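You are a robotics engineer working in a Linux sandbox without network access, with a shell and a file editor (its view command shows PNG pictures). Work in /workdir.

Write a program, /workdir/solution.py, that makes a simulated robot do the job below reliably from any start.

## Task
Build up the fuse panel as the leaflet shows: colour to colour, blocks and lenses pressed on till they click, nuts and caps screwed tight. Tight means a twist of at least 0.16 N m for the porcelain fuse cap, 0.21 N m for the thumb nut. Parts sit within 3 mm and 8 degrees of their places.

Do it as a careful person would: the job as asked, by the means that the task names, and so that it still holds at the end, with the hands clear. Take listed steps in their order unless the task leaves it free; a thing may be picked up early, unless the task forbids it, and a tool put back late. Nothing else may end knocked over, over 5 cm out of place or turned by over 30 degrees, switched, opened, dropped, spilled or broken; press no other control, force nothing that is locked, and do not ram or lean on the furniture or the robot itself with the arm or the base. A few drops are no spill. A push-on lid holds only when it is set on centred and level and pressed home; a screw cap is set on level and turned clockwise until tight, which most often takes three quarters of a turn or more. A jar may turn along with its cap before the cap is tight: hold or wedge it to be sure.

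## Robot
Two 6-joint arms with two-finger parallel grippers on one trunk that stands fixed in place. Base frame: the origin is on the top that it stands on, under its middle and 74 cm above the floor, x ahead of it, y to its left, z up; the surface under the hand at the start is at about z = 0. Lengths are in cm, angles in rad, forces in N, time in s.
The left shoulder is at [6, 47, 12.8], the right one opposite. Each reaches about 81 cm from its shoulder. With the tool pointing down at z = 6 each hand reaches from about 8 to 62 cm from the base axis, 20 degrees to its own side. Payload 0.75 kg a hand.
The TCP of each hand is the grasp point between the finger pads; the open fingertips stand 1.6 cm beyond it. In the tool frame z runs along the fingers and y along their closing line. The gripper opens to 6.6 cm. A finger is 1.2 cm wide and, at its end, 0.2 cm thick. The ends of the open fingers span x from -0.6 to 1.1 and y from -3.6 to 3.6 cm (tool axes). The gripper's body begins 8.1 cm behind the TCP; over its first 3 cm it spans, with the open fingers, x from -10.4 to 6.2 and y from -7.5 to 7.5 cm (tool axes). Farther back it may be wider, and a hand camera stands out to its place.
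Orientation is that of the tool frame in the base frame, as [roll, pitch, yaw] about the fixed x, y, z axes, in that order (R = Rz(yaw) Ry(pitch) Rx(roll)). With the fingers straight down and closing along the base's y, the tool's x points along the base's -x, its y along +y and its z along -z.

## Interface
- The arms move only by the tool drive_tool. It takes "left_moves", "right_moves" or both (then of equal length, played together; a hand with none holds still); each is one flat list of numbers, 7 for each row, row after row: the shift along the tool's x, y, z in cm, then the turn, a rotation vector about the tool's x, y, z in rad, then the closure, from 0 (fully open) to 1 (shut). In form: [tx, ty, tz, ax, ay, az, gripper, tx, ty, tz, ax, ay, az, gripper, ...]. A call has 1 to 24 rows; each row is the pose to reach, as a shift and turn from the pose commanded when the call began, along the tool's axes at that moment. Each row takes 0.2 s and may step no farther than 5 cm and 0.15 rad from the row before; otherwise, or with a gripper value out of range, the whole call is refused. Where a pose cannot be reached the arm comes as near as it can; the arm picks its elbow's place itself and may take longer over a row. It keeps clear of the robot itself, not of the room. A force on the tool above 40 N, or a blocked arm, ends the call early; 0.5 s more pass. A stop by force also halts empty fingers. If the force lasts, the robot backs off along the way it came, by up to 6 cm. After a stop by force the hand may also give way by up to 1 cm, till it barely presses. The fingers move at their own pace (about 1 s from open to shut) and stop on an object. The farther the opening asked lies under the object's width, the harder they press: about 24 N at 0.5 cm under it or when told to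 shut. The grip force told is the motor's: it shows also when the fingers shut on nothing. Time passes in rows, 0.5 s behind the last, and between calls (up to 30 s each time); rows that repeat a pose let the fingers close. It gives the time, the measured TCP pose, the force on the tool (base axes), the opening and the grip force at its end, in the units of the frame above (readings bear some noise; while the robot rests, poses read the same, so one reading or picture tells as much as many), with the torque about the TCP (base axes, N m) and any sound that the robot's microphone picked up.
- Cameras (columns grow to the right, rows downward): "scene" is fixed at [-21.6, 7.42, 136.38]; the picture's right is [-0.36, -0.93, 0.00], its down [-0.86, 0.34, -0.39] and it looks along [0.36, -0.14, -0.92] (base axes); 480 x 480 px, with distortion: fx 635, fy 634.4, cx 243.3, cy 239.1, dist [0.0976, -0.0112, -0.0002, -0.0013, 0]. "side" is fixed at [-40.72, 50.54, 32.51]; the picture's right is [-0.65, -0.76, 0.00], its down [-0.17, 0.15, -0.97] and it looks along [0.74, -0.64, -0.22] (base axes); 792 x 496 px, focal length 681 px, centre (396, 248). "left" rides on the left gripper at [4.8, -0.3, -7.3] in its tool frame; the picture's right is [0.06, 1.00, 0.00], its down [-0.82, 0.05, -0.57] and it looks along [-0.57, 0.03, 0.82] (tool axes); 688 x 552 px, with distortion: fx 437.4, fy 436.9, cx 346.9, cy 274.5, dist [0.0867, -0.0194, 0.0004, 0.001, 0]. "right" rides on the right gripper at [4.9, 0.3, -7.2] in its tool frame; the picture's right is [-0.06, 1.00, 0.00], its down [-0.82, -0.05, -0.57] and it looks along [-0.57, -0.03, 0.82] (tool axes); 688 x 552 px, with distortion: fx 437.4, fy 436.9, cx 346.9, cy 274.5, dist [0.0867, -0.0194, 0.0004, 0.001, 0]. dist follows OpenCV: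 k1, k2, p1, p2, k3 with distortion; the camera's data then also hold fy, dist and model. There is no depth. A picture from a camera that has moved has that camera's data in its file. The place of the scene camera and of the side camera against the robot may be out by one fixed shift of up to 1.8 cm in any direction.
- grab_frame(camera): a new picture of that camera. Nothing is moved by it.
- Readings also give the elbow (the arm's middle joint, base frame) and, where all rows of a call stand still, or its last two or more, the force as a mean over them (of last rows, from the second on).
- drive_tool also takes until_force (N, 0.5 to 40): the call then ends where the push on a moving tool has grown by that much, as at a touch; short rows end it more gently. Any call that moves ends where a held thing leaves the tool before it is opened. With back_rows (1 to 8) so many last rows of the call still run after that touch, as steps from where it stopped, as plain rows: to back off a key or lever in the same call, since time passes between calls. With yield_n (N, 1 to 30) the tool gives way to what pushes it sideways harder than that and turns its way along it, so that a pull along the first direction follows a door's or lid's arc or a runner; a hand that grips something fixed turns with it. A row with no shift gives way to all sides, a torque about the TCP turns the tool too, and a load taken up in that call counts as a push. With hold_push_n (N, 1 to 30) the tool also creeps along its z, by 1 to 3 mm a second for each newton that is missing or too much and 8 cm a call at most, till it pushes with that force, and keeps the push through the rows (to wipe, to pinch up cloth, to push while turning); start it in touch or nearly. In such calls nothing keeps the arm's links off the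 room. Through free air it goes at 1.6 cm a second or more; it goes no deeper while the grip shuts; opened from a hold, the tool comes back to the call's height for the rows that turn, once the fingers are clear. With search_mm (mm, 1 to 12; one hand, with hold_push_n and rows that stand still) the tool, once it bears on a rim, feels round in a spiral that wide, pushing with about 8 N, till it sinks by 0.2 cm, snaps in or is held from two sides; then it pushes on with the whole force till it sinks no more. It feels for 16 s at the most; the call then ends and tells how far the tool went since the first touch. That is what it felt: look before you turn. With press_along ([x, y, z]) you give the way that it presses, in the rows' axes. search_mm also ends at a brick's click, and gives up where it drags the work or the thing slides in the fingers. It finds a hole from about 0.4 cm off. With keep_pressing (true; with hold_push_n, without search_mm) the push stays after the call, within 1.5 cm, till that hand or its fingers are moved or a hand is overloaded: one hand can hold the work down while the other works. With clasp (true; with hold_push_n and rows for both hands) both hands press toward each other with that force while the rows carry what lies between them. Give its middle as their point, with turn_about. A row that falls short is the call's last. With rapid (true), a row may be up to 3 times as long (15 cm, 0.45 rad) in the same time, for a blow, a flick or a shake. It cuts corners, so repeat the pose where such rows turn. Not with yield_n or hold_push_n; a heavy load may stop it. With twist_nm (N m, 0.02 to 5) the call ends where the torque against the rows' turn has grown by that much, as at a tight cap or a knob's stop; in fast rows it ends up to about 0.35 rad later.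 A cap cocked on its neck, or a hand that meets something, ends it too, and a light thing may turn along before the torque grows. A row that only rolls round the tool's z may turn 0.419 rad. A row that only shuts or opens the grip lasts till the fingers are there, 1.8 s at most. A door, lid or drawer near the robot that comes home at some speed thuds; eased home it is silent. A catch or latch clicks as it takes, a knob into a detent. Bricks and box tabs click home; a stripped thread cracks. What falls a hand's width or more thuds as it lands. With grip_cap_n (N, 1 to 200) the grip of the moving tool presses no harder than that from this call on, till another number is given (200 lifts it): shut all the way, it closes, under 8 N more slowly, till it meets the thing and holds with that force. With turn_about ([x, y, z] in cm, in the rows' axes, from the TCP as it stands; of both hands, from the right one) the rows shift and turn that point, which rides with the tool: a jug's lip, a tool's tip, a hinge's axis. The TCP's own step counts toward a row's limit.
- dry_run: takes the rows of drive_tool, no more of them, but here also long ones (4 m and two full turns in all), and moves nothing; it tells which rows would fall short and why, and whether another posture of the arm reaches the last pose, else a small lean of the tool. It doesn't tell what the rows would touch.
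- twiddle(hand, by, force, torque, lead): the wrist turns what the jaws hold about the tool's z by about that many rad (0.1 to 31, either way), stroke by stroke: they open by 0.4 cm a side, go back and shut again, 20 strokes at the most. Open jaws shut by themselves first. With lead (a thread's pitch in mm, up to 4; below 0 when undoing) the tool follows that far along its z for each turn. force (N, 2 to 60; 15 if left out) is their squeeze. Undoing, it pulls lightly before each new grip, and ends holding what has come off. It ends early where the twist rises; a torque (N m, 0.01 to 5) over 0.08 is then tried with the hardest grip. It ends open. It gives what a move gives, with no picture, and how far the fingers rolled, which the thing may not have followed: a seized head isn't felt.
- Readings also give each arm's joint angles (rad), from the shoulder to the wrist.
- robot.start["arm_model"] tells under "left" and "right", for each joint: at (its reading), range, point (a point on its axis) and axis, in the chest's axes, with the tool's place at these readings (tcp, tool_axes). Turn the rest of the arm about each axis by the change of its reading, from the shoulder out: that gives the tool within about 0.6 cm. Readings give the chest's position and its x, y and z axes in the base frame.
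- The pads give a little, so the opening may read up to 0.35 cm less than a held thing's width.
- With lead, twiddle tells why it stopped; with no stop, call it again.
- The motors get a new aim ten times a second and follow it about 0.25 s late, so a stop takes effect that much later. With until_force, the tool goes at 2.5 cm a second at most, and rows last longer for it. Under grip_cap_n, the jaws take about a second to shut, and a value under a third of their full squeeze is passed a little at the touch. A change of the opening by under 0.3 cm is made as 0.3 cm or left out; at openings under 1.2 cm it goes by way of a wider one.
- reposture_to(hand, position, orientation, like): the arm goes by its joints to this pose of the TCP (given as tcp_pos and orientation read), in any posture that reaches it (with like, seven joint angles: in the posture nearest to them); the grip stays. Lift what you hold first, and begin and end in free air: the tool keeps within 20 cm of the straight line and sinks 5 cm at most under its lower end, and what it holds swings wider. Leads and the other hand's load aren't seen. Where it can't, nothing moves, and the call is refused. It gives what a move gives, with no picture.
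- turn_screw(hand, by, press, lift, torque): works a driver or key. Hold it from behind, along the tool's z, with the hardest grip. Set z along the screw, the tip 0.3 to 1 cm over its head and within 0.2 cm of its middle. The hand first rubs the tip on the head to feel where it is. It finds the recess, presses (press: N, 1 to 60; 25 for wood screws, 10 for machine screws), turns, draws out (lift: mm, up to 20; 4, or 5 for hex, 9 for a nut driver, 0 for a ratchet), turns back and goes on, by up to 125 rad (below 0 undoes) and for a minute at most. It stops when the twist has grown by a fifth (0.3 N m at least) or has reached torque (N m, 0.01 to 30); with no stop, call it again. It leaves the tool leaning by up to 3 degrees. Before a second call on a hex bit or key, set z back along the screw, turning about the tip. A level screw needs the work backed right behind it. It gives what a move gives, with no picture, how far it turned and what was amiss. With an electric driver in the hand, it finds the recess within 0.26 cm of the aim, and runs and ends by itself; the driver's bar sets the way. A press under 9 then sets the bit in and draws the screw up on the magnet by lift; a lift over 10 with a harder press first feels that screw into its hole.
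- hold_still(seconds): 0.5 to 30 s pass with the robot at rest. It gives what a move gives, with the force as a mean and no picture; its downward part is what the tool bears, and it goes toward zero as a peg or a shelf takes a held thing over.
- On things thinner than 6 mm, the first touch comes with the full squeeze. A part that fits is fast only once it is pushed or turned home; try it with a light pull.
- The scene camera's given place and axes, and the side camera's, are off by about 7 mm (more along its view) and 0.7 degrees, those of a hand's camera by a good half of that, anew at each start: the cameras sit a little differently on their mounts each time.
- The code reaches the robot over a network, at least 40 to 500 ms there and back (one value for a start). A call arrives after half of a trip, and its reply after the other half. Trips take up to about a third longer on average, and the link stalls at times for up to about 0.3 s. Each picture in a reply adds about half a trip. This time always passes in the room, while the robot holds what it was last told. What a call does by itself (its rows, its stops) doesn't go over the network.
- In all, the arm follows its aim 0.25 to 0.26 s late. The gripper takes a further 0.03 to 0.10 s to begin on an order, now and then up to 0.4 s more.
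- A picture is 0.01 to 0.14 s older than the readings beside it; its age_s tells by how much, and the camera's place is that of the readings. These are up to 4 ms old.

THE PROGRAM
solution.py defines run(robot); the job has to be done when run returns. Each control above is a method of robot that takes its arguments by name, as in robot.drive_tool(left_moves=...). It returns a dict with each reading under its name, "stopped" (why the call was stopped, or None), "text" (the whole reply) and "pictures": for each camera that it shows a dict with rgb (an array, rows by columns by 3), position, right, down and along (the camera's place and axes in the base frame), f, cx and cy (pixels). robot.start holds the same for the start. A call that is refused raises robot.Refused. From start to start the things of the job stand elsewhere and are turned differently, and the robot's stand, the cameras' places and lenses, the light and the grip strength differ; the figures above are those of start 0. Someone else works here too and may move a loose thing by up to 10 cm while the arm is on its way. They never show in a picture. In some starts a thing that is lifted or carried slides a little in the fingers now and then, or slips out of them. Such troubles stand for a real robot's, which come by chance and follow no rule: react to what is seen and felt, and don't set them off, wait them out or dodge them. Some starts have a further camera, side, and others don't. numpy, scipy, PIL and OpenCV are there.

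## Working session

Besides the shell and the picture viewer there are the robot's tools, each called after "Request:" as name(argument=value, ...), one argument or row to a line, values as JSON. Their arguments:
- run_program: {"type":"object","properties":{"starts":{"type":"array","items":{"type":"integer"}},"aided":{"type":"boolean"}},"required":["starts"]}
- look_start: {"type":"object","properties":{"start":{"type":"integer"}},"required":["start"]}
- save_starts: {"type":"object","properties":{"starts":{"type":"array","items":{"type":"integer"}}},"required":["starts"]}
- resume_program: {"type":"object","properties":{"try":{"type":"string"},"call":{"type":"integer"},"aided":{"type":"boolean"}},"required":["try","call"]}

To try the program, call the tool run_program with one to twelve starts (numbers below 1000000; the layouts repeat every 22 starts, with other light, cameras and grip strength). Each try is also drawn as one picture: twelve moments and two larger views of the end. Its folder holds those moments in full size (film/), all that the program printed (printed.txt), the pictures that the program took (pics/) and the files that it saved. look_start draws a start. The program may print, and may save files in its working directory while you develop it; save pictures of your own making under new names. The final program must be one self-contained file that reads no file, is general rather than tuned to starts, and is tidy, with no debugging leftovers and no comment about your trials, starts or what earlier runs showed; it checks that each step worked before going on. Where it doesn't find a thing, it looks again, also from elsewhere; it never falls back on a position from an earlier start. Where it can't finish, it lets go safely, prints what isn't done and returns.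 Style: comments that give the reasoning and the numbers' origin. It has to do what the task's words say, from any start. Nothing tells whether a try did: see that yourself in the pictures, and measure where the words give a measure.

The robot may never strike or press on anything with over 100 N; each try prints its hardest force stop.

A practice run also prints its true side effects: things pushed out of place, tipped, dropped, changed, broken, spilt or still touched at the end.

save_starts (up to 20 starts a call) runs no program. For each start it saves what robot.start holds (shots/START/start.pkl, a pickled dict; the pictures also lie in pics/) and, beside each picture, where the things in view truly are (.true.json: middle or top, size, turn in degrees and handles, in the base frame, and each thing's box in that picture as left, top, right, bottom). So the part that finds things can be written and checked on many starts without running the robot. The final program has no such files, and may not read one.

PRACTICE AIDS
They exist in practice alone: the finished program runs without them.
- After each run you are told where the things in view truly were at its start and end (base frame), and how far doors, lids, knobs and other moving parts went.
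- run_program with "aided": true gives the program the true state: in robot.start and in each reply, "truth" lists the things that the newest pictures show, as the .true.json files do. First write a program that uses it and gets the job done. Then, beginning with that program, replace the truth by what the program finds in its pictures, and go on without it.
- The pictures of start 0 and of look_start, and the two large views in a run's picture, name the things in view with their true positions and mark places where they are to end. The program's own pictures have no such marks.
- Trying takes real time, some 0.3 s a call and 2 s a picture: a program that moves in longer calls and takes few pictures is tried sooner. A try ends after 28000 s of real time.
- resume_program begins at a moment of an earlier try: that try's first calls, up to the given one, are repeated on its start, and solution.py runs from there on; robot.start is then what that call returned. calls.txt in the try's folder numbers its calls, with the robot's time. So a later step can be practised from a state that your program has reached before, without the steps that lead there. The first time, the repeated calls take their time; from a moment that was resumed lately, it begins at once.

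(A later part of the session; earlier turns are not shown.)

```bash
cd /workdir; cat src/s7_*
```

```text
# ------------------------------------------------------------------ motion
# The arm is a cloud of points that has to stay above a map of heights. So
# the way straight up from a free pose is always free.

PAD, TIP = .37, 1.6         # the middle of the fingertips' edge, in the tool's x and z


def lattice(x, y, z, step):
    ticks = [np.linspace(low, high, int((high - low) / step) + 2) for low, high in (x, y, z)]
    return np.stack(np.meshgrid(*ticks), -1).reshape(-1, 3)


@lru_cache(maxsize=None)
def hand_points(opening):
    """Points of the fingers, and of the rest of the hand, in the tool's frame."""
    fingers = [[x, side * (opening / 2 + out * (.13 + .46 * back)), TIP - back]
               for back in (0, .6, 1.3, 2.1, 3, 4, 5) for side in (-1, 1) for out in (0, 1)
               for x in np.linspace(-.13 - .36 * back, .87 + .2 * back, 3)]
    half = opening / 2 + 4.3
    body = [lattice((-3, 2.6), (-half, half), (-8, -4.2), 2.4),     # the fingers' carriages
            lattice((-3.2, 3.2), (-7.7, 7.7), (-11, -8), 3.1),      # their rail
            lattice((3, 6.4), (-1.6, 1.6), (-10, -6.8), 3.5),       # the camera
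            lattice((-10.4, -3), (-2.5, 2.5), (-14, -9.3), 2.6),    # a bracket opposite
            lattice((-3.5, 3.5), (-3.5, 3.5), (-23, -13), 3.6)]     # the wrist
    return np.array(fingers), np.concatenate(body)


def arm_points(arm, q, opening):
    """The same in the base frame, with the forearm's underside."""
    elbow, wrist, _, tool = links(arm.shoulder, q)
    fingers, body = hand_points(round(opening, 1))
    forearm = np.linspace(wrist, elbow, 7)[:, None] + 3 * (np.array([X, -X, Y, -Y]) - Z)
    return apply(tool, fingers), np.r_[apply(tool, body), forearm.reshape(-1, 3)]


def sunk(points, heights):
    """How far the points reach into the heights; below 0 if they are clear."""
    return (heights[cells(points)] - points[:, 2]).max()


def attitude(heading, tilt=0., lean=0.):
    """A tool's rotation. Tilt swings the fingers toward the heading and lowers the camera."""
    return rot_z(heading) @ rot_y(-tilt) @ rot_x(lean) @ DOWN


def outward(arm, point):
    """The level direction from the arm's shoulder to a point."""
    way = (point - arm.shoulder) * [1, 1, 0]
    return way / norm(way)


def bearing(arm, point):
    return np.arctan2(*outward(arm, point)[1::-1])


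class Terrain:
    """The heights of all things, widened by several margins."""

    def __init__(self, scene, without=None):
        known, unknown = scene.known_heights(without), scene.unknown_heights()
        self.known = known
        self.close = cv2.dilate(known, round_kernel(.25))
        self.near = cv2.dilate(known, round_kernel(.75))
        self.unknown = cv2.dilate(unknown, round_kernel(.5))
        self.wide = cv2.dilate(np.maximum(known, unknown), round_kernel(1.5))
        free = (np.maximum(known, unknown) == 0).astype(np.uint8)
        self.room = cv2.distanceTransform(free, cv2.DIST_L2, 5) * CELL

    def blocked(self, arm, T, opening):
        """Whether a pose is out of reach, or well inside a known thing."""
        q = arm.solve(T)
        return q is None or sunk(np.concatenate(arm_points(arm, q, opening)), self.known) > .3

    def cost(self, arm, T, opening):
        """How awkward a pose is: under 1 is good, infinite is out of reach or in a known thing."""
        q = arm.solve(T)
        if q is None or arm.leeway(q).min() < .05:      # some is kept for corrections
            return np.inf
        fingers, body = arm_points(arm, q, opening)
        if sunk(fingers, self.close) > -.1 or sunk(body, self.near) > -.6:
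            return np.inf
        from_dome = norm(body - [*arm.shoulder[:2], DOME_HEIGHT], axis=1).min() - DOME_RADIUS
        return ((np.maximum(1 - arm.leeway(q) / .4, 0) ** 2).sum() * 2.5
                + np.clip(.8 - from_dome, 0, 1) * 6
                + min(max(sunk(fingers, self.near), 0), 1.5)
                + min(max(sunk(body, self.wide) + 1.5, 0), 4) * .5
                + max(sunk(np.r_[fingers, body], self.unknown), 0) * 2)

    def free_roll(self, arm, T):
        """The widest range of the last joint through which the hand can turn at this pose."""
        q = inverse(arm.shoulder, T)
        angles = np.linspace(JOINT_LOW[5] + .15, JOINT_HIGH[5] - .15, 58) + arm.offset[5]
        bodies = [arm_points(arm, np.r_[q[:5], angle], 5.)[1] for angle in angles]
        free = [max(sunk(body, self.near) + .6, sunk(body, self.unknown)) < 0 for body in bodies]
        runs = [[angle for angle, _ in run]
                for ok, run in groupby(zip(angles, free), lambda entry: entry[1]) if ok]
        widest = max(runs, key=len, default=arm.posture[5] + np.array([-.5, .5]))
        return widest[0], widest[-1]

    def danger(self, arm, path, load):
        """How much of a joint path passes within 1.5 cm of something, or lower than a cap is tall.

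        A part may have been moved to any place that was seen free.
        """
        total = 0.
        for q in path:
            points = np.concatenate([*arm_points(arm, q, arm.width),
                                     apply(forward(arm.shoulder, q), load)])
            total += np.clip(max(sunk(points, self.wide) + 1.5, 6.3 - points[:, 2].min()), 0, 4)
        return total

    def route(self, arm, goal, load=np.zeros((0, 3))):
        """A joint path up, across and down to the goal that keeps clear, or most nearly so."""
        def ascent(q, height):
            path, T = [q], forward(arm.shoulder, q)
            # Where the arm cannot rise straight, it draws toward the middle of its reach.
            way = outward(arm, T[:3, 3]) * np.sign(35 - norm((T[:3, 3] - arm.shoulder)[:2]))
            while T[2, 3] < height - .01:
                rise = min(1.5, height - T[2, 3]) * Z
                steps = (shift(*rise + aside * way) @ T for aside in (0, .5, 1, 2))
                T = next((step for step in steps if arm.solve(step) is not None), None)
                if T is None:
                    break
                path.append(arm.solve(T))
            return path

        def between(a, b):
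            return list(np.linspace(a, b, int(2 * arm.strides([a, (a + b) / 2, b]).sum()) + 2)[1:])

        if arm.solve(goal) is None:
            raise Trouble(f'the {arm.hand} arm cannot reach that far')
        options = []
        for detour, height in product(range(5), (0, 8, 10.5, 13, 16, 20, 25)):
            up, down = ascent(arm.posture, height), ascent(arm.solve(goal), height)
            stops = [up[-1], down[-1]]
            if detour:
                middle = forward(arm.shoulder, np.mean(stops, axis=0))
                inward = -outward(arm, middle[:3, 3])
                aside = (8 * inward, 8 * X, 16 * inward, 15 * X)[detour - 1]
                stops.insert(1, arm.solve(shift(*aside) @ middle))
                if stops[1] is None:
                    continue
            across = [q for a, b in zip(stops, stops[1:]) for q in between(a, b)]
            danger = self.danger(arm, [up[-1]] + across, load)
            options.append((danger + .02 * len(options), up[1:] + across + down[-2::-1]))
            if danger == 0:
                break
        return min(options, key=lambda option: option[0])[1]

    def viewpoint(self, arm, aim, distance, heading, tilt=0., lean=0.):
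        """A roomy tool pose, near the attitude wished for, from which the camera faces aim."""
        options = sorted(product(np.arange(-3, 3.1, .25), (0, .25, .5), (.42, .6, .8), (0, 5, 10)),
                         key=lambda o: abs(o[0]) + 3 * o[1] + 3 * o[2] + .15 * o[3])
        for turn, more_tilt, angle, farther in options:
            # The fingers hide what lies more than 0.8 rad from their direction.
            R = attitude(heading + turn, tilt + more_tilt, lean)
            sight = R @ [-np.sin(angle), 0, np.cos(angle)]
            T = pose(R, aim - (distance + farther) * sight - R @ arm.mount[:3, 3])
            if (self.cost(arm, T, FULL_WIDTH) < 1.2 and norm((T[:3, 3] - arm.shoulder)[:2]) > 20
                    and sunk(np.concatenate(arm_points(arm, arm.solve(T), FULL_WIDTH)),
                             self.wide) < -2):
                return T
        return None


# ---------------------------------------------------------------- planning
# A part is built in by the right hand, from straight above. One that lies on
# its side, or beyond that hand's reach, is first set down again: picked with
# the hand tilted one way and set down with it tilted the other way, it makes
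# a quarter turn.

# The fingertips' height above a part's underside while it is built in: low
# enough for a firm hold, high enough to clear the panel when the part is home.
BUILD_GRIPS = {'block': 1., 'ring': 1.15, 'cartridge': 3., 'nut': .4, 'lens': .6, 'cap': 3.6,
               'cover': .6}
HEADINGS = np.radians(np.arange(0, 360, 15))
QUARTER = np.pi / 2
REGRIP_COST = 4.

# tool: the pose that holds the part. held: the part's pose in the tool's frame.
# span: its width between the fingers. back: how far short the hand stops to look at it.
Grip = namedtuple('Grip', 'arm tool held span opening back')
# target: the part as it is to be set down, or None if it can be built in.
Move = namedtuple('Move', 'cost grip target')


def grip_at(arm, part, tool):
    """The grip at a tool pose, shifted so that the part lies midway between the fingers."""
    span = KINDS['cover'].width
    if part.kind != 'cover':
        across = apply(inv(tool), part.points)[:, 1]
        span, tool = np.ptp(across), tool @ shift(y=(across.min() + across.max()) / 2)
    back = (part.points[:, 2].max() - apply(tool, TIP * Z)[2] + 1.5) / -tool[2, 2]
    return Grip(arm, tool, inv(tool) @ part.pose, span, min(span + 1.8, FULL_WIDTH),
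                np.clip(back, 4, 6.5))


def closing_headings(part):
    """The tool's headings at which the fingers meet two opposite sides of the part."""
    level = [axis for axis in part.pose[:3, :3].T if abs(axis[2]) < .5]
    if part.kind != 'block':
        if abs(part.pose[2, 2]) > .9:
            return HEADINGS
        level = [part.pose[:3, 2], np.cross(Z, part.pose[:3, 2])]
    return [np.arctan2(axis[1], axis[0]) + flip for axis in level for flip in (0, np.pi)]


def turns_to_upright(R):
    return round(angle_between(R[:3, 2], Z) / QUARTER)


class Planner:
    def __init__(self, scene, arms, part):
        self.left, self.right = arms['left'], arms['right']
        self.terrain = Terrain(scene, without=part)
        self.panel, self.failed_grips = scene.panel, scene.failed_grips

    def grip_cost(self, grip):
        cost = self.terrain.cost(grip.arm, grip.tool, grip.opening)
        for step in (shift(z=-grip.back), shift(z=-grip.back / 2)):
            if cost < np.inf:
                cost = max(cost, self.terrain.cost(grip.arm, grip.tool @ step, grip.opening))
        liftable = cost < np.inf and grip.arm.solve(shift(z=5) @ grip.tool) is not None
        failures = sum(norm(difference(grip.tool, tool) * [1, 1, 1, 6, 6, 6]) < 2.5
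                       for tool in self.failed_grips)
        return cost + 2 * failures if liftable else np.inf

    def to_build(self, part):
        """The best grip for building the part in from where it is."""
        if not part.upright or norm((part.waist - self.right.shoulder)[:2]) > 60:
            return None
        point = apply(part.pose, [0, RIB_Y * (part.kind == 'cover'), BUILD_GRIPS[part.kind]])
        headings = HEADINGS
        if part.kind in ('block', 'cover'):
            headings = yaw_of(part.pose) + QUARTER * (part.kind == 'block') + np.array([0, np.pi])
        moves = []
        for heading in headings:
            R = attitude(heading)
            grip = grip_at(self.right, part, pose(R, point - R @ [PAD, 0, TIP]))
            cost = self.grip_cost(grip) + .1 * abs(wrap(heading - bearing(self.right, point)))
            if part.kind == 'cover':
                on_panel = self.panel @ shift(z=SPACER_TOP + 4) @ inv(grip.held)
                cost += self.terrain.cost(self.right, on_panel, 1.)
            moves.append(Move(cost, grip, None))
        return cheapest(moves)

    def to_free(self, part):
        """The best grip for taking a part out of a tight spot, and a roomy place for it."""
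        moves = []
        for arm, R in product((self.left, self.right), map(attitude, closing_headings(part))):
            alongs = (0, -1, 1) if np.ptp(part.points @ R[:, 0]) > 4 else (0, -.4, .4)
            for along, depth, room in product(alongs, (.6, .2, -.2, -.5), (1.8, .8)):
                tool = pose(R, part.waist - R @ [PAD + along, 0, TIP - depth])
                grip = grip_at(arm, part, tool)
                grip = grip._replace(opening=min(grip.span + room, FULL_WIDTH))
                insecure = 2 * abs(along) / max(alongs) - 2 * depth - .5 * room + .2 * grip.span
                moves.append(Move(self.grip_cost(grip) + insecure, grip, None))
        move = cheapest(moves)
        target = move and next(self.set_downs(part, move.grip, 0, False), None)
        return target and move._replace(target=target[1])

    def picks(self, part, turns_left):
        """Ways to pick the part for setting it down again: (cost, grip, turn), the best first."""
        best = {}
        for arm, heading, turn in product((self.left, self.right), closing_headings(part),
                                          (0, QUARTER, -QUARTER)):
            turned = rot(-turn * attitude(heading)[:, 1]) @ part.pose[:3, :3]
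            if turns_to_upright(turned) > min(turns_left, turns_to_upright(part.pose) - bool(turn)):
                continue
            waists = [part.waist[2], part.resting(turned, 0, 0).waist[2]]
            tilts = -np.sign(turn) * np.arange(35, 56, 5) if turn else np.arange(-48, 49, 12)
            for tilt in np.radians(tilts):
                # The fingertips' lower corner stays 0.3 cm above the table at both ends.
                both = np.array([tilt, tilt + turn])
                depth = ((waists - .5 * abs(np.sin(both)) - .3) / np.cos(both)).min()
                R = attitude(heading, tilt)
                tool = pose(R, part.waist - R @ [PAD, 0, TIP - np.clip(depth, .22, 1)])
                if arm.solve(tool) is None:
                    continue
                grip = grip_at(arm, part, tool)
                cost = self.grip_cost(grip) + (0 if turn else 1.5 * abs(tilt))
                cost += 3.5 * max(grip.span - 4.8, 0)       # little room is left beside the fingers
                key = arm.hand, turn, tilt, round(grip.span)
                if cost < best.get(key, (np.inf,))[0]:
                    best[key] = cost, grip, turn
        return sorted(best.values(), key=lambda pick: pick[0])

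    def spots(self, part, arm, last):
        """Free places that the arm reaches, as (cost, x, y), the best first."""
        x, y, room = GRID_X[::10, ::10], GRID_Y[::10, ::10], self.terrain.room[::10, ::10]
        own, right = (np.hypot(x - a.shoulder[0], y - a.shoulder[1]) for a in (arm, self.right))
        way = np.hypot(x - part.waist[0], y - part.waist[1])
        cost = (.25 * np.maximum(8 - room, 0) + .015 * way
                + .1 * np.maximum(own - 52, 0) + .1 * np.maximum(26 - own, 0)
                + (.12 if last else .03) * np.maximum(right - 50, 0))
        good = (room > KINDS[part.kind].height / 2 + 2) & (own < 67) & (own > 18) & (x > 2)
        if last:
            good &= right < 57
        return sorted(zip(cost[good], x[good], y[good]))[:45]

    def set_downs(self, part, grip, turn, last):
        """Ways to set the picked part down, as (cost, the part as it then stands)."""
        turned = part.resting(rot(-turn * grip.tool[:3, 1]) @ part.pose[:3, :3], 0, 0)
        for spot_cost, x, y in self.spots(part, grip.arm, last):
            options = []
            for heading in HEADINGS[::2]:
                target = pose(rot_z(heading), (x, y, 0)) @ turned.pose
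                cost = self.grip_cost(grip._replace(tool=target @ inv(grip.held)))
                if cost < 8:
                    options.append((spot_cost + cost, replace(part, pose=target)))
            options.sort(key=lambda option: option[0])
            yield from options[:1 if turned.upright and part.kind != 'block' else None]

    def search(self, part, regrips):
        """The first move of a good plan with so many set-downs, with the whole plan's cost."""
        if regrips == 0:
            return self.to_build(part)
        best = None
        for pick_cost, grip, turn in self.picks(part, regrips - 1)[:8]:
            if best is not None and best.cost < pick_cost + 2:
                break
            options = sorted(islice(self.set_downs(part, grip, turn, regrips == 1), 16),
                             key=lambda option: option[0])
            plans = ((cost, target, self.search(target, regrips - 1)) for cost, target in options)
            for cost, target, rest in islice((plan for plan in plans if plan[2]), 4 // regrips):
                best = cheapest([best, Move(pick_cost + cost + rest.cost, grip, target)])
        return best

    def plan(self, part):
        best = None
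        for regrips in range(1 if part.kind == 'cover' else 4):
            if best is not None and best.cost < REGRIP_COST * regrips + 2:
                break
            move = self.search(part, regrips)
            best = cheapest([best, move and move._replace(cost=move.cost + REGRIP_COST * regrips)])
        if best is None and part.kind != 'cover':
            move = self.to_free(part)
            best = move and move._replace(cost=move.cost + REGRIP_COST * 4)
        return best


def cheapest(moves):
    return min((move for move in moves if move is not None and move.cost < np.inf),
               key=lambda move: move.cost, default=None)
```

```bash
cd /workdir; cat src/s0_* src/s2_* src/s5_*
```

```text
"""Builds up the fuse panel as its leaflet shows.

The order is the leaflet's: terminal blocks, gauge rings, cartridges, cover,
thumb nuts, lenses, fuse caps. Only the hands' cameras are used.

1. Both hands look over the table. Views of the panel from many postures
   calibrate each arm, whose readings are some degrees off.
2. Each part is looked at again just before it is picked. If it lies on its
   side or out of the right hand's reach, it is first set down anew.
3. Over its place, part and panel are measured in one picture, so that the
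   arm's remaining error cancels.
4. A part counts as built in when it was felt to be fast (a click, its depth,
   the twist) and is then seen to sit well. If not, the step is taken up again
   from what the camera shows.
"""


# ------------------------------------------------------------------ models
# A model is a list of convex shapes. Dimensions were measured by fitting
# these shapes to hand-camera pictures from many sides.

# layer: higher ones cover lower ones. foot: edges below this z lie in their
# own shadow and are not used. facing: a flat mark that shows to this side only.
# glossy: a flat face that may mirror a lamp.
Shape = namedtuple('Shape', 'points colour layer foot facing glossy',
                   defaults=(0, -99., None, False))


def lathe(profile, x=0., y=0., sides=32):
    """Points of a body of revolution with the given (radius, z) profile."""
    a = np.arange(sides) * 2 * np.pi / sides
    return np.concatenate([np.c_[x + r * np.cos(a), y + r * np.sin(a), np.full(sides, z)]
                           for r, z in profile])


def box(x, y, size_x, size_y, bottom, top, rounding=0.):
    signs = np.array(list(product((-1, 1), repeat=3)))
    half = np.array([size_x, size_y, top - bottom]) / 2 - rounding
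    corners = signs * half + [x, y, (bottom + top) / 2]
    if not rounding:
        return corners
    octant = [[np.cos(a) * np.cos(e), np.sin(a) * np.cos(e), np.sin(e)]
              for a in np.radians([0, 30, 60, 90]) for e in np.radians([0, 30, 60])] + [Z]
    return (corners[:, None] + rounding * signs[:, None] * np.array(octant)).reshape(-1, 3)


# The panel's frame: x along the board, y toward the sockets, z = 0 on the table.
BOARD = (26., 13.6, 1.4)
SOCKETS = {'green': (-6.5, 3.), 'red': (0., 3.), 'blue': (6.5, 3.)}
CLIPS = {'blue': (-10.8, 2.6), 'green': (10.8, 2.6)}
LAMPS = [(-6.5, -4.2), (0., -4.2), (6.5, -4.2)]
STUDS = [(-10.8, -4.2), (10.8, -4.2)]
POSTS = [(-10.8, 6.25), (10.8, 6.25)]
NECK_TOP, SPACER_TOP, BULB_TOP, STUD_TOP = 4.01, 3.95, 5.49, 5.96
PLATE, RIB_Y, RIB_TOP = .3, -1., 1.7        # the cover's thickness, and the rib that it is held by


def bare_panel():
    top = BOARD[2]
    shapes = [Shape(box(0, 0, 25.91, 13.55, 0, top, .08), 'board', 0, 1.)]
    for x, y in SOCKETS.values():
        shapes += [Shape(box(x, y, 5.15, 5.15, top, 3.01, .2), 'white', 2, 2.5),
                   Shape(lathe([(1.65, 3.01), (1.65, 3.91), (1.55, NECK_TOP)], x, y), 'brass', 3),
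                   Shape(lathe([(1.35, NECK_TOP)], x, y), 'any', 3)]
    for x, y in LAMPS:
        shapes += [Shape(lathe([(.71, top), (.71, 4.37)], x, y), 'black', 4),
                   Shape(lathe([(.54, 4.37), (.54, 5.16), (.38, BULB_TOP)], x, y), 'bulb', 4)]
    for colour, (x, y) in CLIPS.items():
        shapes.append(Shape(box(x, y, 1.43, 4.6, top, top), colour, 1))
        for end in (-1, 1):
            shapes += [Shape(box(x, y + end * 2.1, 2.2, 1.1, top, 2.), 'any', 2),
                       Shape(box(x, y + end * 2.51, 2.2, .28, 2., 2.), 'steel', 2.5)]
    for places, radius in ((STUDS, .8), (POSTS, .4)):
        for x, y in places:
            shapes += [Shape(lathe([(radius, top), (radius, SPACER_TOP)], x, y), 'any', 4),
                       Shape(lathe([(radius, SPACER_TOP)], x, y), 'steel', 4)]
    for x, y in STUDS:
        shapes.append(Shape(lathe([(.39, SPACER_TOP), (.39, 5.76), (.24, STUD_TOP)], x, y),
                            'steel', 4))
    return shapes


def disc(radius, z, colour, x=0., y=0., layer=0, side=1, glossy=False):
    return Shape(lathe([(radius, z)], x, y), colour, layer, facing=side * Z, glossy=glossy)


@lru_cache(maxsize=None)
def part_model(kind, colour, lying=False):
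    """A part's shapes, upright as it is built in, with z = 0 at its underside."""
    if kind == 'ring' and lying:        # the light falls on its wall, and its hole hardly shows
        return [Shape(lathe([(1.22, 0), (1.22, 1.78)]), colour),
                disc(1.22, 1.78, colour), disc(1.22, 0, colour, side=-1)]
    if kind == 'ring':
        return [Shape(lathe([(1.24, 0), (1.24, 1.78)]), 'dark ' + colour, foot=.5),
                disc(1.24, 1.78, colour, glossy=True), disc(.57, 1.58, 'black', layer=1),
                disc(1.24, 0, colour, side=-1), disc(.57, 0, 'black', layer=1, side=-1)]
    if kind == 'nut':
        return [Shape(lathe([(.85, 0), (.85, .5)]), 'brass', foot=.3),
                Shape(lathe([(1.46, .5), (1.46, 1.5)]), 'dark brass', foot=.3),
                disc(1.46, 1.5, 'brass', glossy=True), disc(.42, 1.5, 'dark brass'),
                disc(1.46, .5, 'brass', side=-1, glossy=True), disc(.45, 0, 'black', side=-1)]
    if kind == 'lens':
        return [Shape(lathe([(1.04, 0), (1.04, 1.66), (.84, 1.97), (.3, 2.1)]), 'orange'),
                disc(.72, 0, 'any', side=-1)]
    if kind == 'block':
        return [Shape(box(0, 0, 1.485, 4.6, 0, 2.06, .1), colour)] + [
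            disc(.26, 2.1, 'brass', y=y, layer=1) for y in (-1.45, -.48, .48, 1.45)]
    if kind == 'cartridge':
        body = [(.5, 0, 1.25, 'any'), (1.04, 1.25, 2.2, 'dark white'), (1.04, 2.2, 3.75, colour),
                (1.04, 3.75, 4.5, 'white'), (.9, 4.5, 4.8, 'steel')]
        return [Shape(lathe([(r, low), (r, high)]), coat, glossy=coat == 'steel')
                for r, low, high, coat in body] + [disc(.535, 4.8, colour)]
    if kind == 'cap':
        return [Shape(lathe([(1.97, 0), (1.97, 1.42)]), 'brass'), disc(1.75, 0, 'any', side=-1),
                Shape(lathe([(2.07, 1.42), (2.07, 5.3), (1.77, 5.8)]), 'white'),
                disc(1.77, 5.8, 'white'), disc(.66, 5.8, 'dark grey')]
    # The cover, in the frame of the panel that it fits.
    shapes = [Shape(box(0, 0, 26, 13.6, PLATE, PLATE), 'grey'),
              Shape(box(0, RIB_Y, 17.5, .8, PLATE, RIB_TOP), 'any', 2)]
    for name, (x, y) in SOCKETS.items():
        shapes += [Shape(lathe([(2.79, PLATE)], x, y + .03, 64), name, 1),
                   Shape(lathe([(2.4, PLATE)], x, y + .03, 64), 'any', 1)]
    return shapes + [disc(radius, PLATE, 'table', x, y, 1)
                     for places, radius in ((LAMPS, .83), (STUDS, .47)) for x, y in places]


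def placed(model, T, layer, floor):
    """What shows above a floor of a model that is moved into another model's frame."""
    shapes = [s._replace(points=apply(T, s.points), layer=layer + s.layer / 100, foot=floor + .1,
                         facing=None if s.facing is None else T[:3, :3] @ s.facing) for s in model]
    return [s._replace(points=np.maximum(s.points, [-99, -99, floor]))
            for s in shapes if s.points[:, 2].max() > floor + .05]


def muted(model):
    """Shapes that hide what lies behind them, but whose own edges are not used."""
    return [shape._replace(colour='any') for shape in model]


def panel_model(built):
    """The panel with the parts built in. Their edges are not used, as they sit with some play."""
    model = bare_panel()
    layer, floor = 4, NECK_TOP
    for cover in (part for part in built if part.kind == 'cover'):
        # Little of the panel itself shows now, so it is located by its cover.
        layer, floor = 9, cover.pose[2, 3] + PLATE
        plate = [s._replace(points=apply(cover.pose, s.points), layer=(5, 6, 9)[s.layer],
                            colour='any' if s.colour == 'table' else s.colour)
                 for s in cover.model]
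        standing = placed([shape for shape in model if shape.layer == 4], np.eye(4), layer, floor)
        model = muted(model + standing) + plate
    for part in built:
        if part.kind == 'block':
            model += muted(placed(part.model, part.pose, 2.7, 2.))
        elif part.kind != 'cover':
            model += muted(placed(part.model, part.pose, layer, floor))
    return model


def finger_shapes(width):
    """The edges of both fingers that the hand's camera sees, in the tool's frame."""
    blade = np.array([[.873, 0, 1.6], [.873, .132, 1.6], [-.13, 0, 1.586],
                      [-2.148, .565, -4], [1.585, 1.782, -2]])
    return [Shape((blade + [0, width / 2, 0]) * [1, side, 1], 'black', foot=-1.95)
            for side in (-1, 1)]


def finger_screens(width):
    """Hulls that cover all of the fingers and their carriages in the hand's picture."""
    blade = [[.873, 0, 1.6], [.873, .132, 1.6], [-.13, 0, 1.586],
             [-3.05, .82, -6.5], [1.98, 2.7, -4]]
    carriage = [[2.52, .6, -4.2], [2.52, 9, -4.2], [-3.05, 9, -6.5], [-3.05, .82, -6.5]]
    return [(np.array(hull) + [0, width / 2, 0]) * [1, side, 1]
            for hull in (blade, carriage) for side in (-1, 1)]


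# ------------------------------------------------------------------- parts

# width: between the fingers when it is built in. waist: height of the middle
# of its coloured area, where it is also held when it is only moved.
Kind = namedtuple('Kind', 'width height waist')
KINDS = {'block': Kind(1.485, 2.06, 1.03), 'ring': Kind(2.48, 1.78, 1.),
         'cartridge': Kind(2.08, 4.8, 3.2), 'nut': Kind(2.92, 1.5, .85),
         'lens': Kind(2.08, 2.1, 1.), 'cap': Kind(4.14, 5.8, 3.6), 'cover': Kind(.8, RIB_TOP, 0.)}
# Which parts a patch of each colour may belong to. Caps come first, since
# their brass collars would pass for nuts.
SEEDS = {'white': ('cap',), 'red': ('ring', 'cartridge'), 'green': ('ring', 'cartridge', 'block'),
         'blue': ('ring', 'cartridge', 'block'), 'orange': ('lens',), 'brass': ('nut',)}
ON_TABLE = (1., 1., .03, .004, .004, .3)        # spread of a pose that rests on the table
ROUGHLY = (3., 3., 3., .1, .1, .1)              # the same, seen by an arm not yet calibrated


@dataclass(eq=False)
class Part:
    kind: str
    colour: str
    pose: np.ndarray
    score: float = 0.       # how well it matched its best picture: 0.8 and more when sure
    distance: float = 30.   # from where that was taken
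    top: float = 0.         # a block's or ring's: evidence that its top is where its pose says

    def __str__(self):
        return f'{self.colour} {self.kind}'

    @property
    def model(self):
        return part_model(self.kind, self.colour, abs(self.pose[2, 2]) < .5)

    @property
    def points(self):
        return apply(self.pose, np.concatenate([shape.points for shape in self.model]))

    @property
    def waist(self):
        return apply(self.pose, [0, 0, KINDS[self.kind].waist])

    @property
    def footprint(self):
        return cv2.convexHull(self.points[:, :2].astype(np.float32))

    @property
    def upright(self):
        return self.pose[2, 2] > .9

    @property
    def trust(self):
        """Ranks rival readings of one thing.

        From afar a squat part may seem to lie on its side, and a cap explains
        more of a picture than the nut that its collar resembles.
        """
        unlikely = not self.upright and self.kind in ('ring', 'nut', 'lens')
        return self.score - self.distance * (.01 + .004 * unlikely) + .15 * (self.kind == 'cap')

    def resting(self, R, x, y):
        """This part turned to R and lying on the table, with its waist above (x, y)."""
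        part = replace(self, pose=pose(R))
        part.pose[:3, 3] = [x, y, 0] - np.r_[part.waist[:2], part.points[:, 2].min()]
        return part


def headed(R, count):
    return [rot_z(k * np.pi / 6) @ R for k in range(count)]


def rests(kind):
    """The usual ways that a part lies on a table, as lists of rotations 30 degrees apart."""
    upright, lying, over = [np.eye(3)], headed(rot_y(np.pi / 2), 12), [rot_x(np.pi)]
    # Which end of a block or ring is its top is settled afterwards.
    return {'block': [headed(np.eye(3), 6), lying, headed(rot_x(np.pi / 2), 12)],
            'ring': [upright], 'cartridge': [upright, lying]}.get(kind, [upright, lying, over])


def screw_evidence(view, block):
    """Above 0 if the view shows that the block's screws are where its pose says, else below."""
    evidence = 0.
    for side in (1, -1):
        spots = apply(block.pose, [[0, y, 1.03 + side * 1.07] for y in (-1.45, -.48, .48, 1.45)])
        sight = view.camera[:3, 3] - spots.mean(0)
        facing = side * block.pose[:3, 2] @ sight / norm(sight)
        uv = view.project(spots[view.sees(spots)])
        if facing < .2 or len(uv) < 2:
            continue
        around = np.mgrid[-2:3, -2:3].reshape(2, -1).T * 20 / norm(sight)
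        green, warm = hues(view.sample(uv[:, None] + around))
        brass = ((warm - green > .05) & (warm > .2)).any(1).mean()
        if brass > .5 or norm(sight) < 38:      # from farther off they may be too small to show
            evidence += side * (2 * brass - 1) * min(facing * 60 / norm(sight), 2)
    return evidence


def funnel_evidence(view, ring):
    """The same for the funnel in a ring's top, which shows from close by and from above.

    The funnel's colour differs from the face round it by 10 % and more; on the
    underside the same two circles differ by under 4 %.
    """
    side, height = round(ring.pose[2, 2]), KINDS['ring'].height
    circles = apply(ring.pose, lathe([(radius, height * (side > 0)) for radius in (.72, .92)]))
    if not side or ring.distance > 17 or not view.sees(circles).all():
        return 0.
    funnel, face = np.log(view.sample(view.project(circles).reshape(2, -1, 2)) + 10)
    return side * (1. if np.median(abs(funnel - face).mean(1)) > .065 else -1.)


# The two ends of these parts have one outline, and are told apart by a detail.
TOP_MARKS = {'block': screw_evidence, 'ring': funnel_evidence}


def turned_over(part):
    return replace(part, pose=part.pose @ shift(z=KINDS[part.kind].height) @ pose(rot_y(np.pi)))


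def with_top(part, evidence):
    """The part, turned over if that is what the evidence says."""
    return replace(turned_over(part) if evidence < 0 else part, top=abs(evidence))


def shows_wrong_end(view, nut):
    """Whether a standing nut, seen from above and not too far off, is the other way up.

    Outward from its hole, an upright nut's top is evenly shaded to within 14 %.
    The collar of one that is upside down upsets that by 24 % and more.
    """
    upright, sight = nut.upright, view.camera[:3, 3] - nut.waist
    face = apply(nut.pose, lathe([(r, 1.5 if upright else .5) for r in np.linspace(.6, 1.2, 9)]))
    if (abs(nut.pose[2, 2]) < .9 or nut.distance > 30 or angle_between(sight, Z) > .8
            or not view.sees(face).all()):
        return False
    shade = np.log(view.sample(view.project(face).reshape(9, -1, 2)).sum(2) + 30)
    uneven = abs(shade - np.linspace(shade[0], shade[-1], 9)).max(0)
    return (np.percentile(uneven, 75) > .18) == upright


def measure(view, part, reaches=(10, 4)):
    """The part with its pose on the table refined and scored in this view."""
    def fitted(part):
        guess = shift(z=-part.points[:, 2].min()) @ part.pose
        found = fit(window, part.model, guess, ON_TABLE, reaches, spacing=4)
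        return replace(part, pose=found.pose), found.quality

    window = view.window(part.waist, KINDS[part.kind].height / 2 + 2.6)
    part, quality = fitted(replace(part, distance=norm(part.waist - view.camera[:3, 3])))
    if part.kind == 'nut' and shows_wrong_end(window, part):
        part, quality = fitted(turned_over(part))
    if part.kind in TOP_MARKS:
        part = with_top(part, TOP_MARKS[part.kind](window, part))
    match, in_sight = agreement(window, part.model, part.pose)
    return replace(part, score=np.sqrt(match * min(quality / .7, 1)) * min(in_sight + .3, 1))


def lined_up(view, part, middle):
    """The part shifted so that one of its own patches of colour lies round the pixel middle."""
    labels = paint(view, part.model, inv(view.camera) @ part.pose)[0]
    coloured = np.array([shape.colour.endswith(part.colour) for shape in part.model] + [False])
    stats, middles = cv2.connectedComponentsWithStats(coloured[labels].astype(np.uint8))[2:]
    height = part.waist[2]
    return [replace(part, pose=shift(*view.ground(middle, height) - view.ground(own, height))
                    @ part.pose)
            for own, area in zip(middles[1:], stats[1:, cv2.CC_STAT_AREA]) if area > 12]


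def identify(view, colour, middle, kinds=(), tumbled=False):
    """The part and pose that best explain the patch of colour round the pixel middle.

    A ring on its side has so plain an outline that other things would pass
    for it. It is thought of only if tumbled says that there may be one.
    """
    def match(part):
        return agreement(view, part.model, part.pose)[0]

    place = view.ground(middle, 1.5)
    view = view.window(place, 6)
    middle = view.project(place)
    options = []
    for kind in kinds or SEEDS[colour]:
        for way in rests(kind):
            tries = [Part(kind, colour, np.eye(4)).resting(R, 0, 0) for R in way]
            under = view.ground(middle, tries[0].waist[2])
            best = max((replace(part, pose=shift(*under[:2]) @ part.pose) for part in tries),
                       key=match)
            options.append(max([best] + lined_up(view, best, middle), key=match))
    options = sorted(((match(part), part) for part in options), key=lambda entry: -entry[0])
    measured = [measure(view, part, (16, 8, 4)) for share, part in options[:3]
                if share > max(.25, .7 * options[0][0])]
    if tumbled and all(part.score < .72 for part in measured):
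        # Its area is much the same at any heading, so each one is fitted.
        ring, under = Part('ring', colour, np.eye(4)), view.ground(middle, KINDS['ring'].width / 2)
        measured += [measure(view, ring.resting(R, *under[:2]), (16, 8, 4))
                     for R in headed(rot_y(np.pi / 2), 6)]
    return max(measured, key=lambda part: part.trust, default=None)


def identify_raised(view, colour, middle, kind):
    """The same for a part that lies on something else: it is read as if at the board's height."""
    floor, view = shift(z=BOARD[2]), copy(view)
    view.camera = inv(floor) @ view.camera
    part = identify(view, colour, middle, [kind], kind == 'ring')
    return part and replace(part, pose=floor @ part.pose)


def triangulated(readings):
    """For any readings (eye, part) whose sight lines meet: (their support, the part there)."""
    for some in (*combinations(readings, 3), *combinations(readings, 2)):
        ways = np.array([(part.waist - eye) / norm(part.waist - eye) for eye, part in some])
        across = np.concatenate([np.eye(3) - np.outer(way, way) for way in ways])
        eyes = np.concatenate([eye - way * (way @ eye) for way, (eye, _) in zip(ways, some)])
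        point = np.linalg.lstsq(across, eyes, rcond=None)[0]
        apart = max(angle_between(a, b) for a, b in combinations(ways, 2)) > .25
        if apart and abs(across @ point - eyes).max() < .35 and .3 < point[2] < 8:
            best = max((part for _, part in some), key=lambda part: part.score)
            yield (sum(part.score - .3 for _, part in some),
                   replace(best, pose=shift(*point - best.waist) @ best.pose))


def patches(view, colour, smallest=.4, largest=40.):
    """The patches of a colour whose area (cm2) is in range: their middle pixels, largest first."""
    mask = view.shows(*((colour, 'glare') if colour == 'brass' else (colour,))).astype(np.uint8)
    mask = cv2.morphologyEx(mask, cv2.MORPH_OPEN, np.ones((3, 3), np.uint8))
    count, labels, stats, middles = cv2.connectedComponentsWithStats(mask)
    found = []
    for i in 1 + np.argsort(-stats[1:, cv2.CC_STAT_AREA]):
        scale = norm(view.ground(middles[i], 1.5) - view.camera[:3, 3]) / view.f
        if smallest < stats[i, cv2.CC_STAT_AREA] * scale ** 2 < largest and scale * view.f < 62:
            found.append(middles[i])
    return found


def on_open_table(view, middle):
    """Whether the table shows round this pixel, as it does not round a printed or fixed thing."""
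    circle = lathe([(2.6, 0), (3.4, 0)], *view.ground(middle, 1.)[:2], sides=16)
    u, v = np.round(view.project(circle[view.sees(circle)])).astype(int).T
    return len(u) > 8 and (view.classes[v, u] == COLOUR_INDEX['table']).mean() > .4


def silhouette(view, points):
    """The pixels that the hull of these points covers."""
    mask = np.zeros(view.size[::-1], np.uint8)
    seen = apply(inv(view.camera), points)
    if seen[:, 2].max() > 1:
        hull = cv2.convexHull(np.round(view.pixels(seen)).astype(np.int32))
        cv2.fillConvexPoly(mask, hull, 1)
    return mask > 0


def vanished(view, part):
    """Whether the view shows bare table where the part was."""
    if view.sees(part.points[::5]).mean() < .5 or norm(part.waist - view.camera[:3, 3]) > 45:
        return False
    window = view.window(part.waist, 15 if part.kind == 'cover' else 5)
    place = silhouette(window, part.points) & ~window.hidden
    return place.sum() > 50 and window.shows('table')[place].mean() > .8


def find_plate(view, model, height, spread):
    """Fit the panel or the cover, starting from any two of its three coloured marks."""
    marks = {colour: [view.ground(middle, height) for middle in patches(view, colour, .5, 12)]
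             for colour in SOCKETS}
    guesses = []
    for first, second in combinations(SOCKETS, 2):
        a, b = np.array([[*SOCKETS[colour], height] for colour in (first, second)])
        for p, q in product(marks[first], marks[second]):
            if abs(norm(q - p) / norm(b - a) - 1) < .2:
                R = rot_z(np.arctan2(*(q - p)[1::-1]) - np.arctan2(*(b - a)[1::-1]))
                guess = pose(R, (p + q) / 2 - R @ (a + b) / 2)
                if all(norm(difference(guess, other) * [1, 1, 1, 9, 9, 9]) > 1.5
                       for other in guesses):
                    guesses.append(guess)
    span = np.array([1.5, 1.5, 0, 0, 0, .12])
    fits = [fit(view, model, guess, spread, start=scan(view, model, guess, span))
            for guess in guesses]
    return max((found for found in fits if found.quality > .6 and found.count > 100),
               key=lambda found: found.quality * found.count, default=None)
```

```bash
cd /workdir/dev; cat t23.py; cat c9.py; cat t22.py; cat m4.py; cat y3.py; cat mk.sh; cat build.py
```

```text
class Dropped(BaseException): pass
FZ=dict(left=0,pending=None,rng=None)
_install=Builder.install
def where(kind,colour):
    T=B.arm.reply.get('truth') or [];P=B.scene.panel
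    return [(apply(inv(P),t['centre']).round(1),t['tilt']) for t in T if kind in t['name'] and (colour in t['name'] or colour not in SOCKETS)]
def staged(s,job):
    if FZ['pending'] is not None:
        say('RECOVERED held',job.kind,'after',s.robot.n-FZ['pending']);FZ['pending']=None
    if FZ['left']<=0: return _install(s,job)
    FZ['left']-=1;rng=FZ['rng'];arm=s.arm;seat=SEATS[job.kind];turn=s.best_turn(job)
    phase=rng.choice(['table','over','above','above'] if job.kind!='cover' else ['table','above'])
    centre=apply(s.load.held.pose,[0,0,KINDS[job.kind].height/2]);small=job.kind=='cover'
    def tilted(T,a):
        if small: a*=.15
        U=T@shift(*centre)@pose(rot_y(a))@shift(*-centre);return U if arm.solve(U) is not None and not Terrain(s.scene).blocked(arm,U,arm.width) else T
    if phase=='table':
        T=shift(z=rng.uniform(1,6))@arm.tool
        if arm.solve(T) is not None: arm.slide(tilted(T,rng.uniform(-.6,.6)))
    else:
        H=s.holding_at(job,HOVER,turn);s.travel(arm,H)
        if phase=='over':
            T=shift(*rng.uniform(-4,4,2),.5)@H
            if arm.solve(T) is not None and not Terrain(s.scene).blocked(arm,T,arm.width): arm.slide(tilted(T,rng.uniform(-.4,.4)))
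        else:
            s.take_aim();T=shift(*rng.uniform(-.5,.5,2),0)@s.holding_at(job,rng.uniform(seat.entry+1,HOVER),turn)
            arm.slide(tilted(T,rng.uniform(-.25,.25)),.3,until_force=12)
    z=s.load_place()
    arm.set_opening(arm.width+.6);arm.drive([np.eye(4)]*3)
    below=[p for p in where(job.kind,job.colour)]
    with suppress(Trouble):
        arm.slide(shift(z=2)@arm.tool)
    with suppress(Trouble): arm.set_opening(0)
    say('DROP',job.kind,job.colour,phase,'from',z,'w %.2f'%arm.width,where(job.kind,job.colour))
    FZ['pending']=s.robot.n;verb(False)
    raise Dropped()
Builder.install=staged
hook(Builder,'find_panel',lambda s,r:say(' lies',where(JOB[0].kind,JOB[0].colour)))
def run(robot):
    global B
    robot=Logged(robot)
    try:
        B=Builder(robot);B.survey();FZ['rng']=np.random.default_rng(SEED+int(abs(B.scene.panel[0,3])*100))
        for job in JOBS:
            dump(B,'job',job);FZ['left']=DROPS.get(job.kind,1);FZ['pending']=None
            while True:
                try:
                    B.build(job);say('DONE',job.kind,where(job.kind,job.colour),FZ['pending'] and 'RECOVERED in place after %d'%(robot.n-FZ['pending']));break
                except Dropped:
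                    def once(): del B.make_room; raise Slipped('staged')
                    B.make_room=once;dump(B,'dropped',job)
                except MISHAPS as e:
                    print('FAILED',job,e);say('FAILED',job,where(job.kind,job.colour))
                    with suppress(*MISHAPS): B.empty_hands()
                    B.load=None;B.scene.built[JOBS.index(job):]=[at_home(job)];break
        B.stand_down();print('clock',B.arm.reply['clock'],'calls',robot.n)
    except Exception: print(traceback.format_exc()[-900:])
Trouble.__init__=lambda s,m:(_ti(s,m),B and (say('TROUBLE',m,[f.name for f in traceback.extract_stack()[-7:-1] if f.name!='g']),verb(False)))[0]
SEED=1;DROPS=dict(block=2,ring=1,cartridge=1,cover=2,nut=2,lens=1,cap=1)
def run(robot):
    global B
    robot=Logged(robot)
    try:
        r=robot.start;st=pickle.load(open(glob.glob('/workdir/states/%s_*.pkl'%STATE)[0],'rb'))
        r['pictures']={h:dict(right=X,down=Y,along=Z,position=Z) for h in('left','right')}
        B=Builder(robot);load_state(B,st);B.robot.note(kind='state',label='resumed',state=st)
        for a in B.arms.values(): a.take(r)
        if st['load']: p,g,h=st['load'];B.load=Load(mkpart(p),Grip(B.arms[g[0]],*g[1:]),mkpart(h))
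        def once(): del B.make_room; raise Trouble('test')
        B.make_room=once
        for job in JOBS[st['job']:][:COUNT]:
            B.build(job);print('built',job,B.arm.heard)
        B.stand_down()
    except Exception: print(traceback.format_exc()[-900:])
from rp import *
def at(d,call):
    L=load('../runs/'+d);b=Builder(Fake(L))
    e=[e for e in L if e['name']=='note' and e['kw'].get('kind')=='state' and e['n']<=call][-1]
    load_state(b,e['kw']['state'])
    r=[x for x in L if x['n']<=e['n'] and 'left_width' in x['r']][-1]['r']
    for a in b.arms.values(): a.take(r)
    return b,L
def show(b,T,name='t.png',extra=[]):
    h=np.maximum(T.known,0);u=b.scene.unknown_heights()
    im=np.dstack([np.clip(h*25,0,255),np.clip(h*12,0,255),np.clip(u*25,0,255)]).astype(np.uint8)
    for p in extra: im[cells(p)]=(0,255,0)
    cv2.imwrite('../v/'+name,cv2.resize(im[::-1,::-1],None,fx=1.6,fy=1.6,interpolation=cv2.INTER_NEAREST))
if __name__=='__main__':
    b,L=at('012_start9',900)
    print([(str(p),p.waist,p.pose[:3,2],round(p.score,2)) for p in b.scene.loose],b.scene.panel[:3,3],yaw_of(b.scene.panel))
    p=b.candidates('cap','white')[0];P=Planner(b.scene,b.arms,p);show(b,P.terrain,extra=[p.points])
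    print(P.picks(p))
    for arm,heading,turn in product((P.left,P.right),closing_headings(p),(0,QUARTER,-QUARTER)):
        turning = rot(-turn * attitude(heading)[:, 1])
        if turn and (turning @ p.pose[:3, 2])[2] < p.pose[2, 2] + .5: continue
        for tilt in (-np.sign(turn) * np.radians([35, 45, 55]) if turn else np.radians([0, 20, -20, 35, -35])):
            R=attitude(heading,tilt);tool=pose(R,p.waist-R@[PAD,0,TIP-.8]);q=inverse(arm.shoulder,tool)
            f,bd=arm_points(arm,q,6.) if q is not None else (None,None)
            print(arm.hand,round(np.degrees(heading)),round(turn,1),round(np.degrees(tilt)),q,q is not None and ('%.2f %.2f %.2f'%(arm.leeway(q).min(),sunk(f,P.terrain.close),sunk(bd,P.terrain.near))))
import cv2,sys,glob,numpy as np
def frames(d):
    calls=[int(l.split()[0]) for l in open(d+'/calls.txt') if 'grab_frame' in l]
    fs=sorted((f for f in glob.glob(d+'/pics/*.png') if '/000_' not in f),key=lambda f:int(f.split('/')[-1].split('_')[0]))
    print(len(calls),len(fs));return dict(zip(calls,fs))
if __name__=='__main__':
    d=sys.argv[1];ims=[];F=frames(d)
    for n in sys.argv[3:]:
        f=F[int(n)];im=cv2.imread(f);cv2.putText(im,n+' '+f.split('/')[-1][:-4],(5,25),0,.8,(0,255,255),2);ims.append(cv2.resize(im,None,fx=.6,fy=.6,interpolation=cv2.INTER_AREA))
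    while len(ims)%4: ims.append(0*ims[0])
    cv2.imwrite('../v/'+sys.argv[2],np.vstack([np.hstack(ims[i:i+4]) for i in range(0,len(ims),4)]))
cd /workdir/dev && python3 build.py log.py state.py "$@" && cd .. && python3 -c "import solution" && echo built
import sys,glob,os
os.chdir('/workdir')
core=''.join(open(f).read() for f in sorted(glob.glob('src/s*.py')))
open('dev/sol.py','w').write(core)
if len(sys.argv)>1:
    extra=''.join('\n\n'+open('dev/'+f).read() for f in sys.argv[1:] if f!='final')
    open('solution.py','w').write(core+extra)
```

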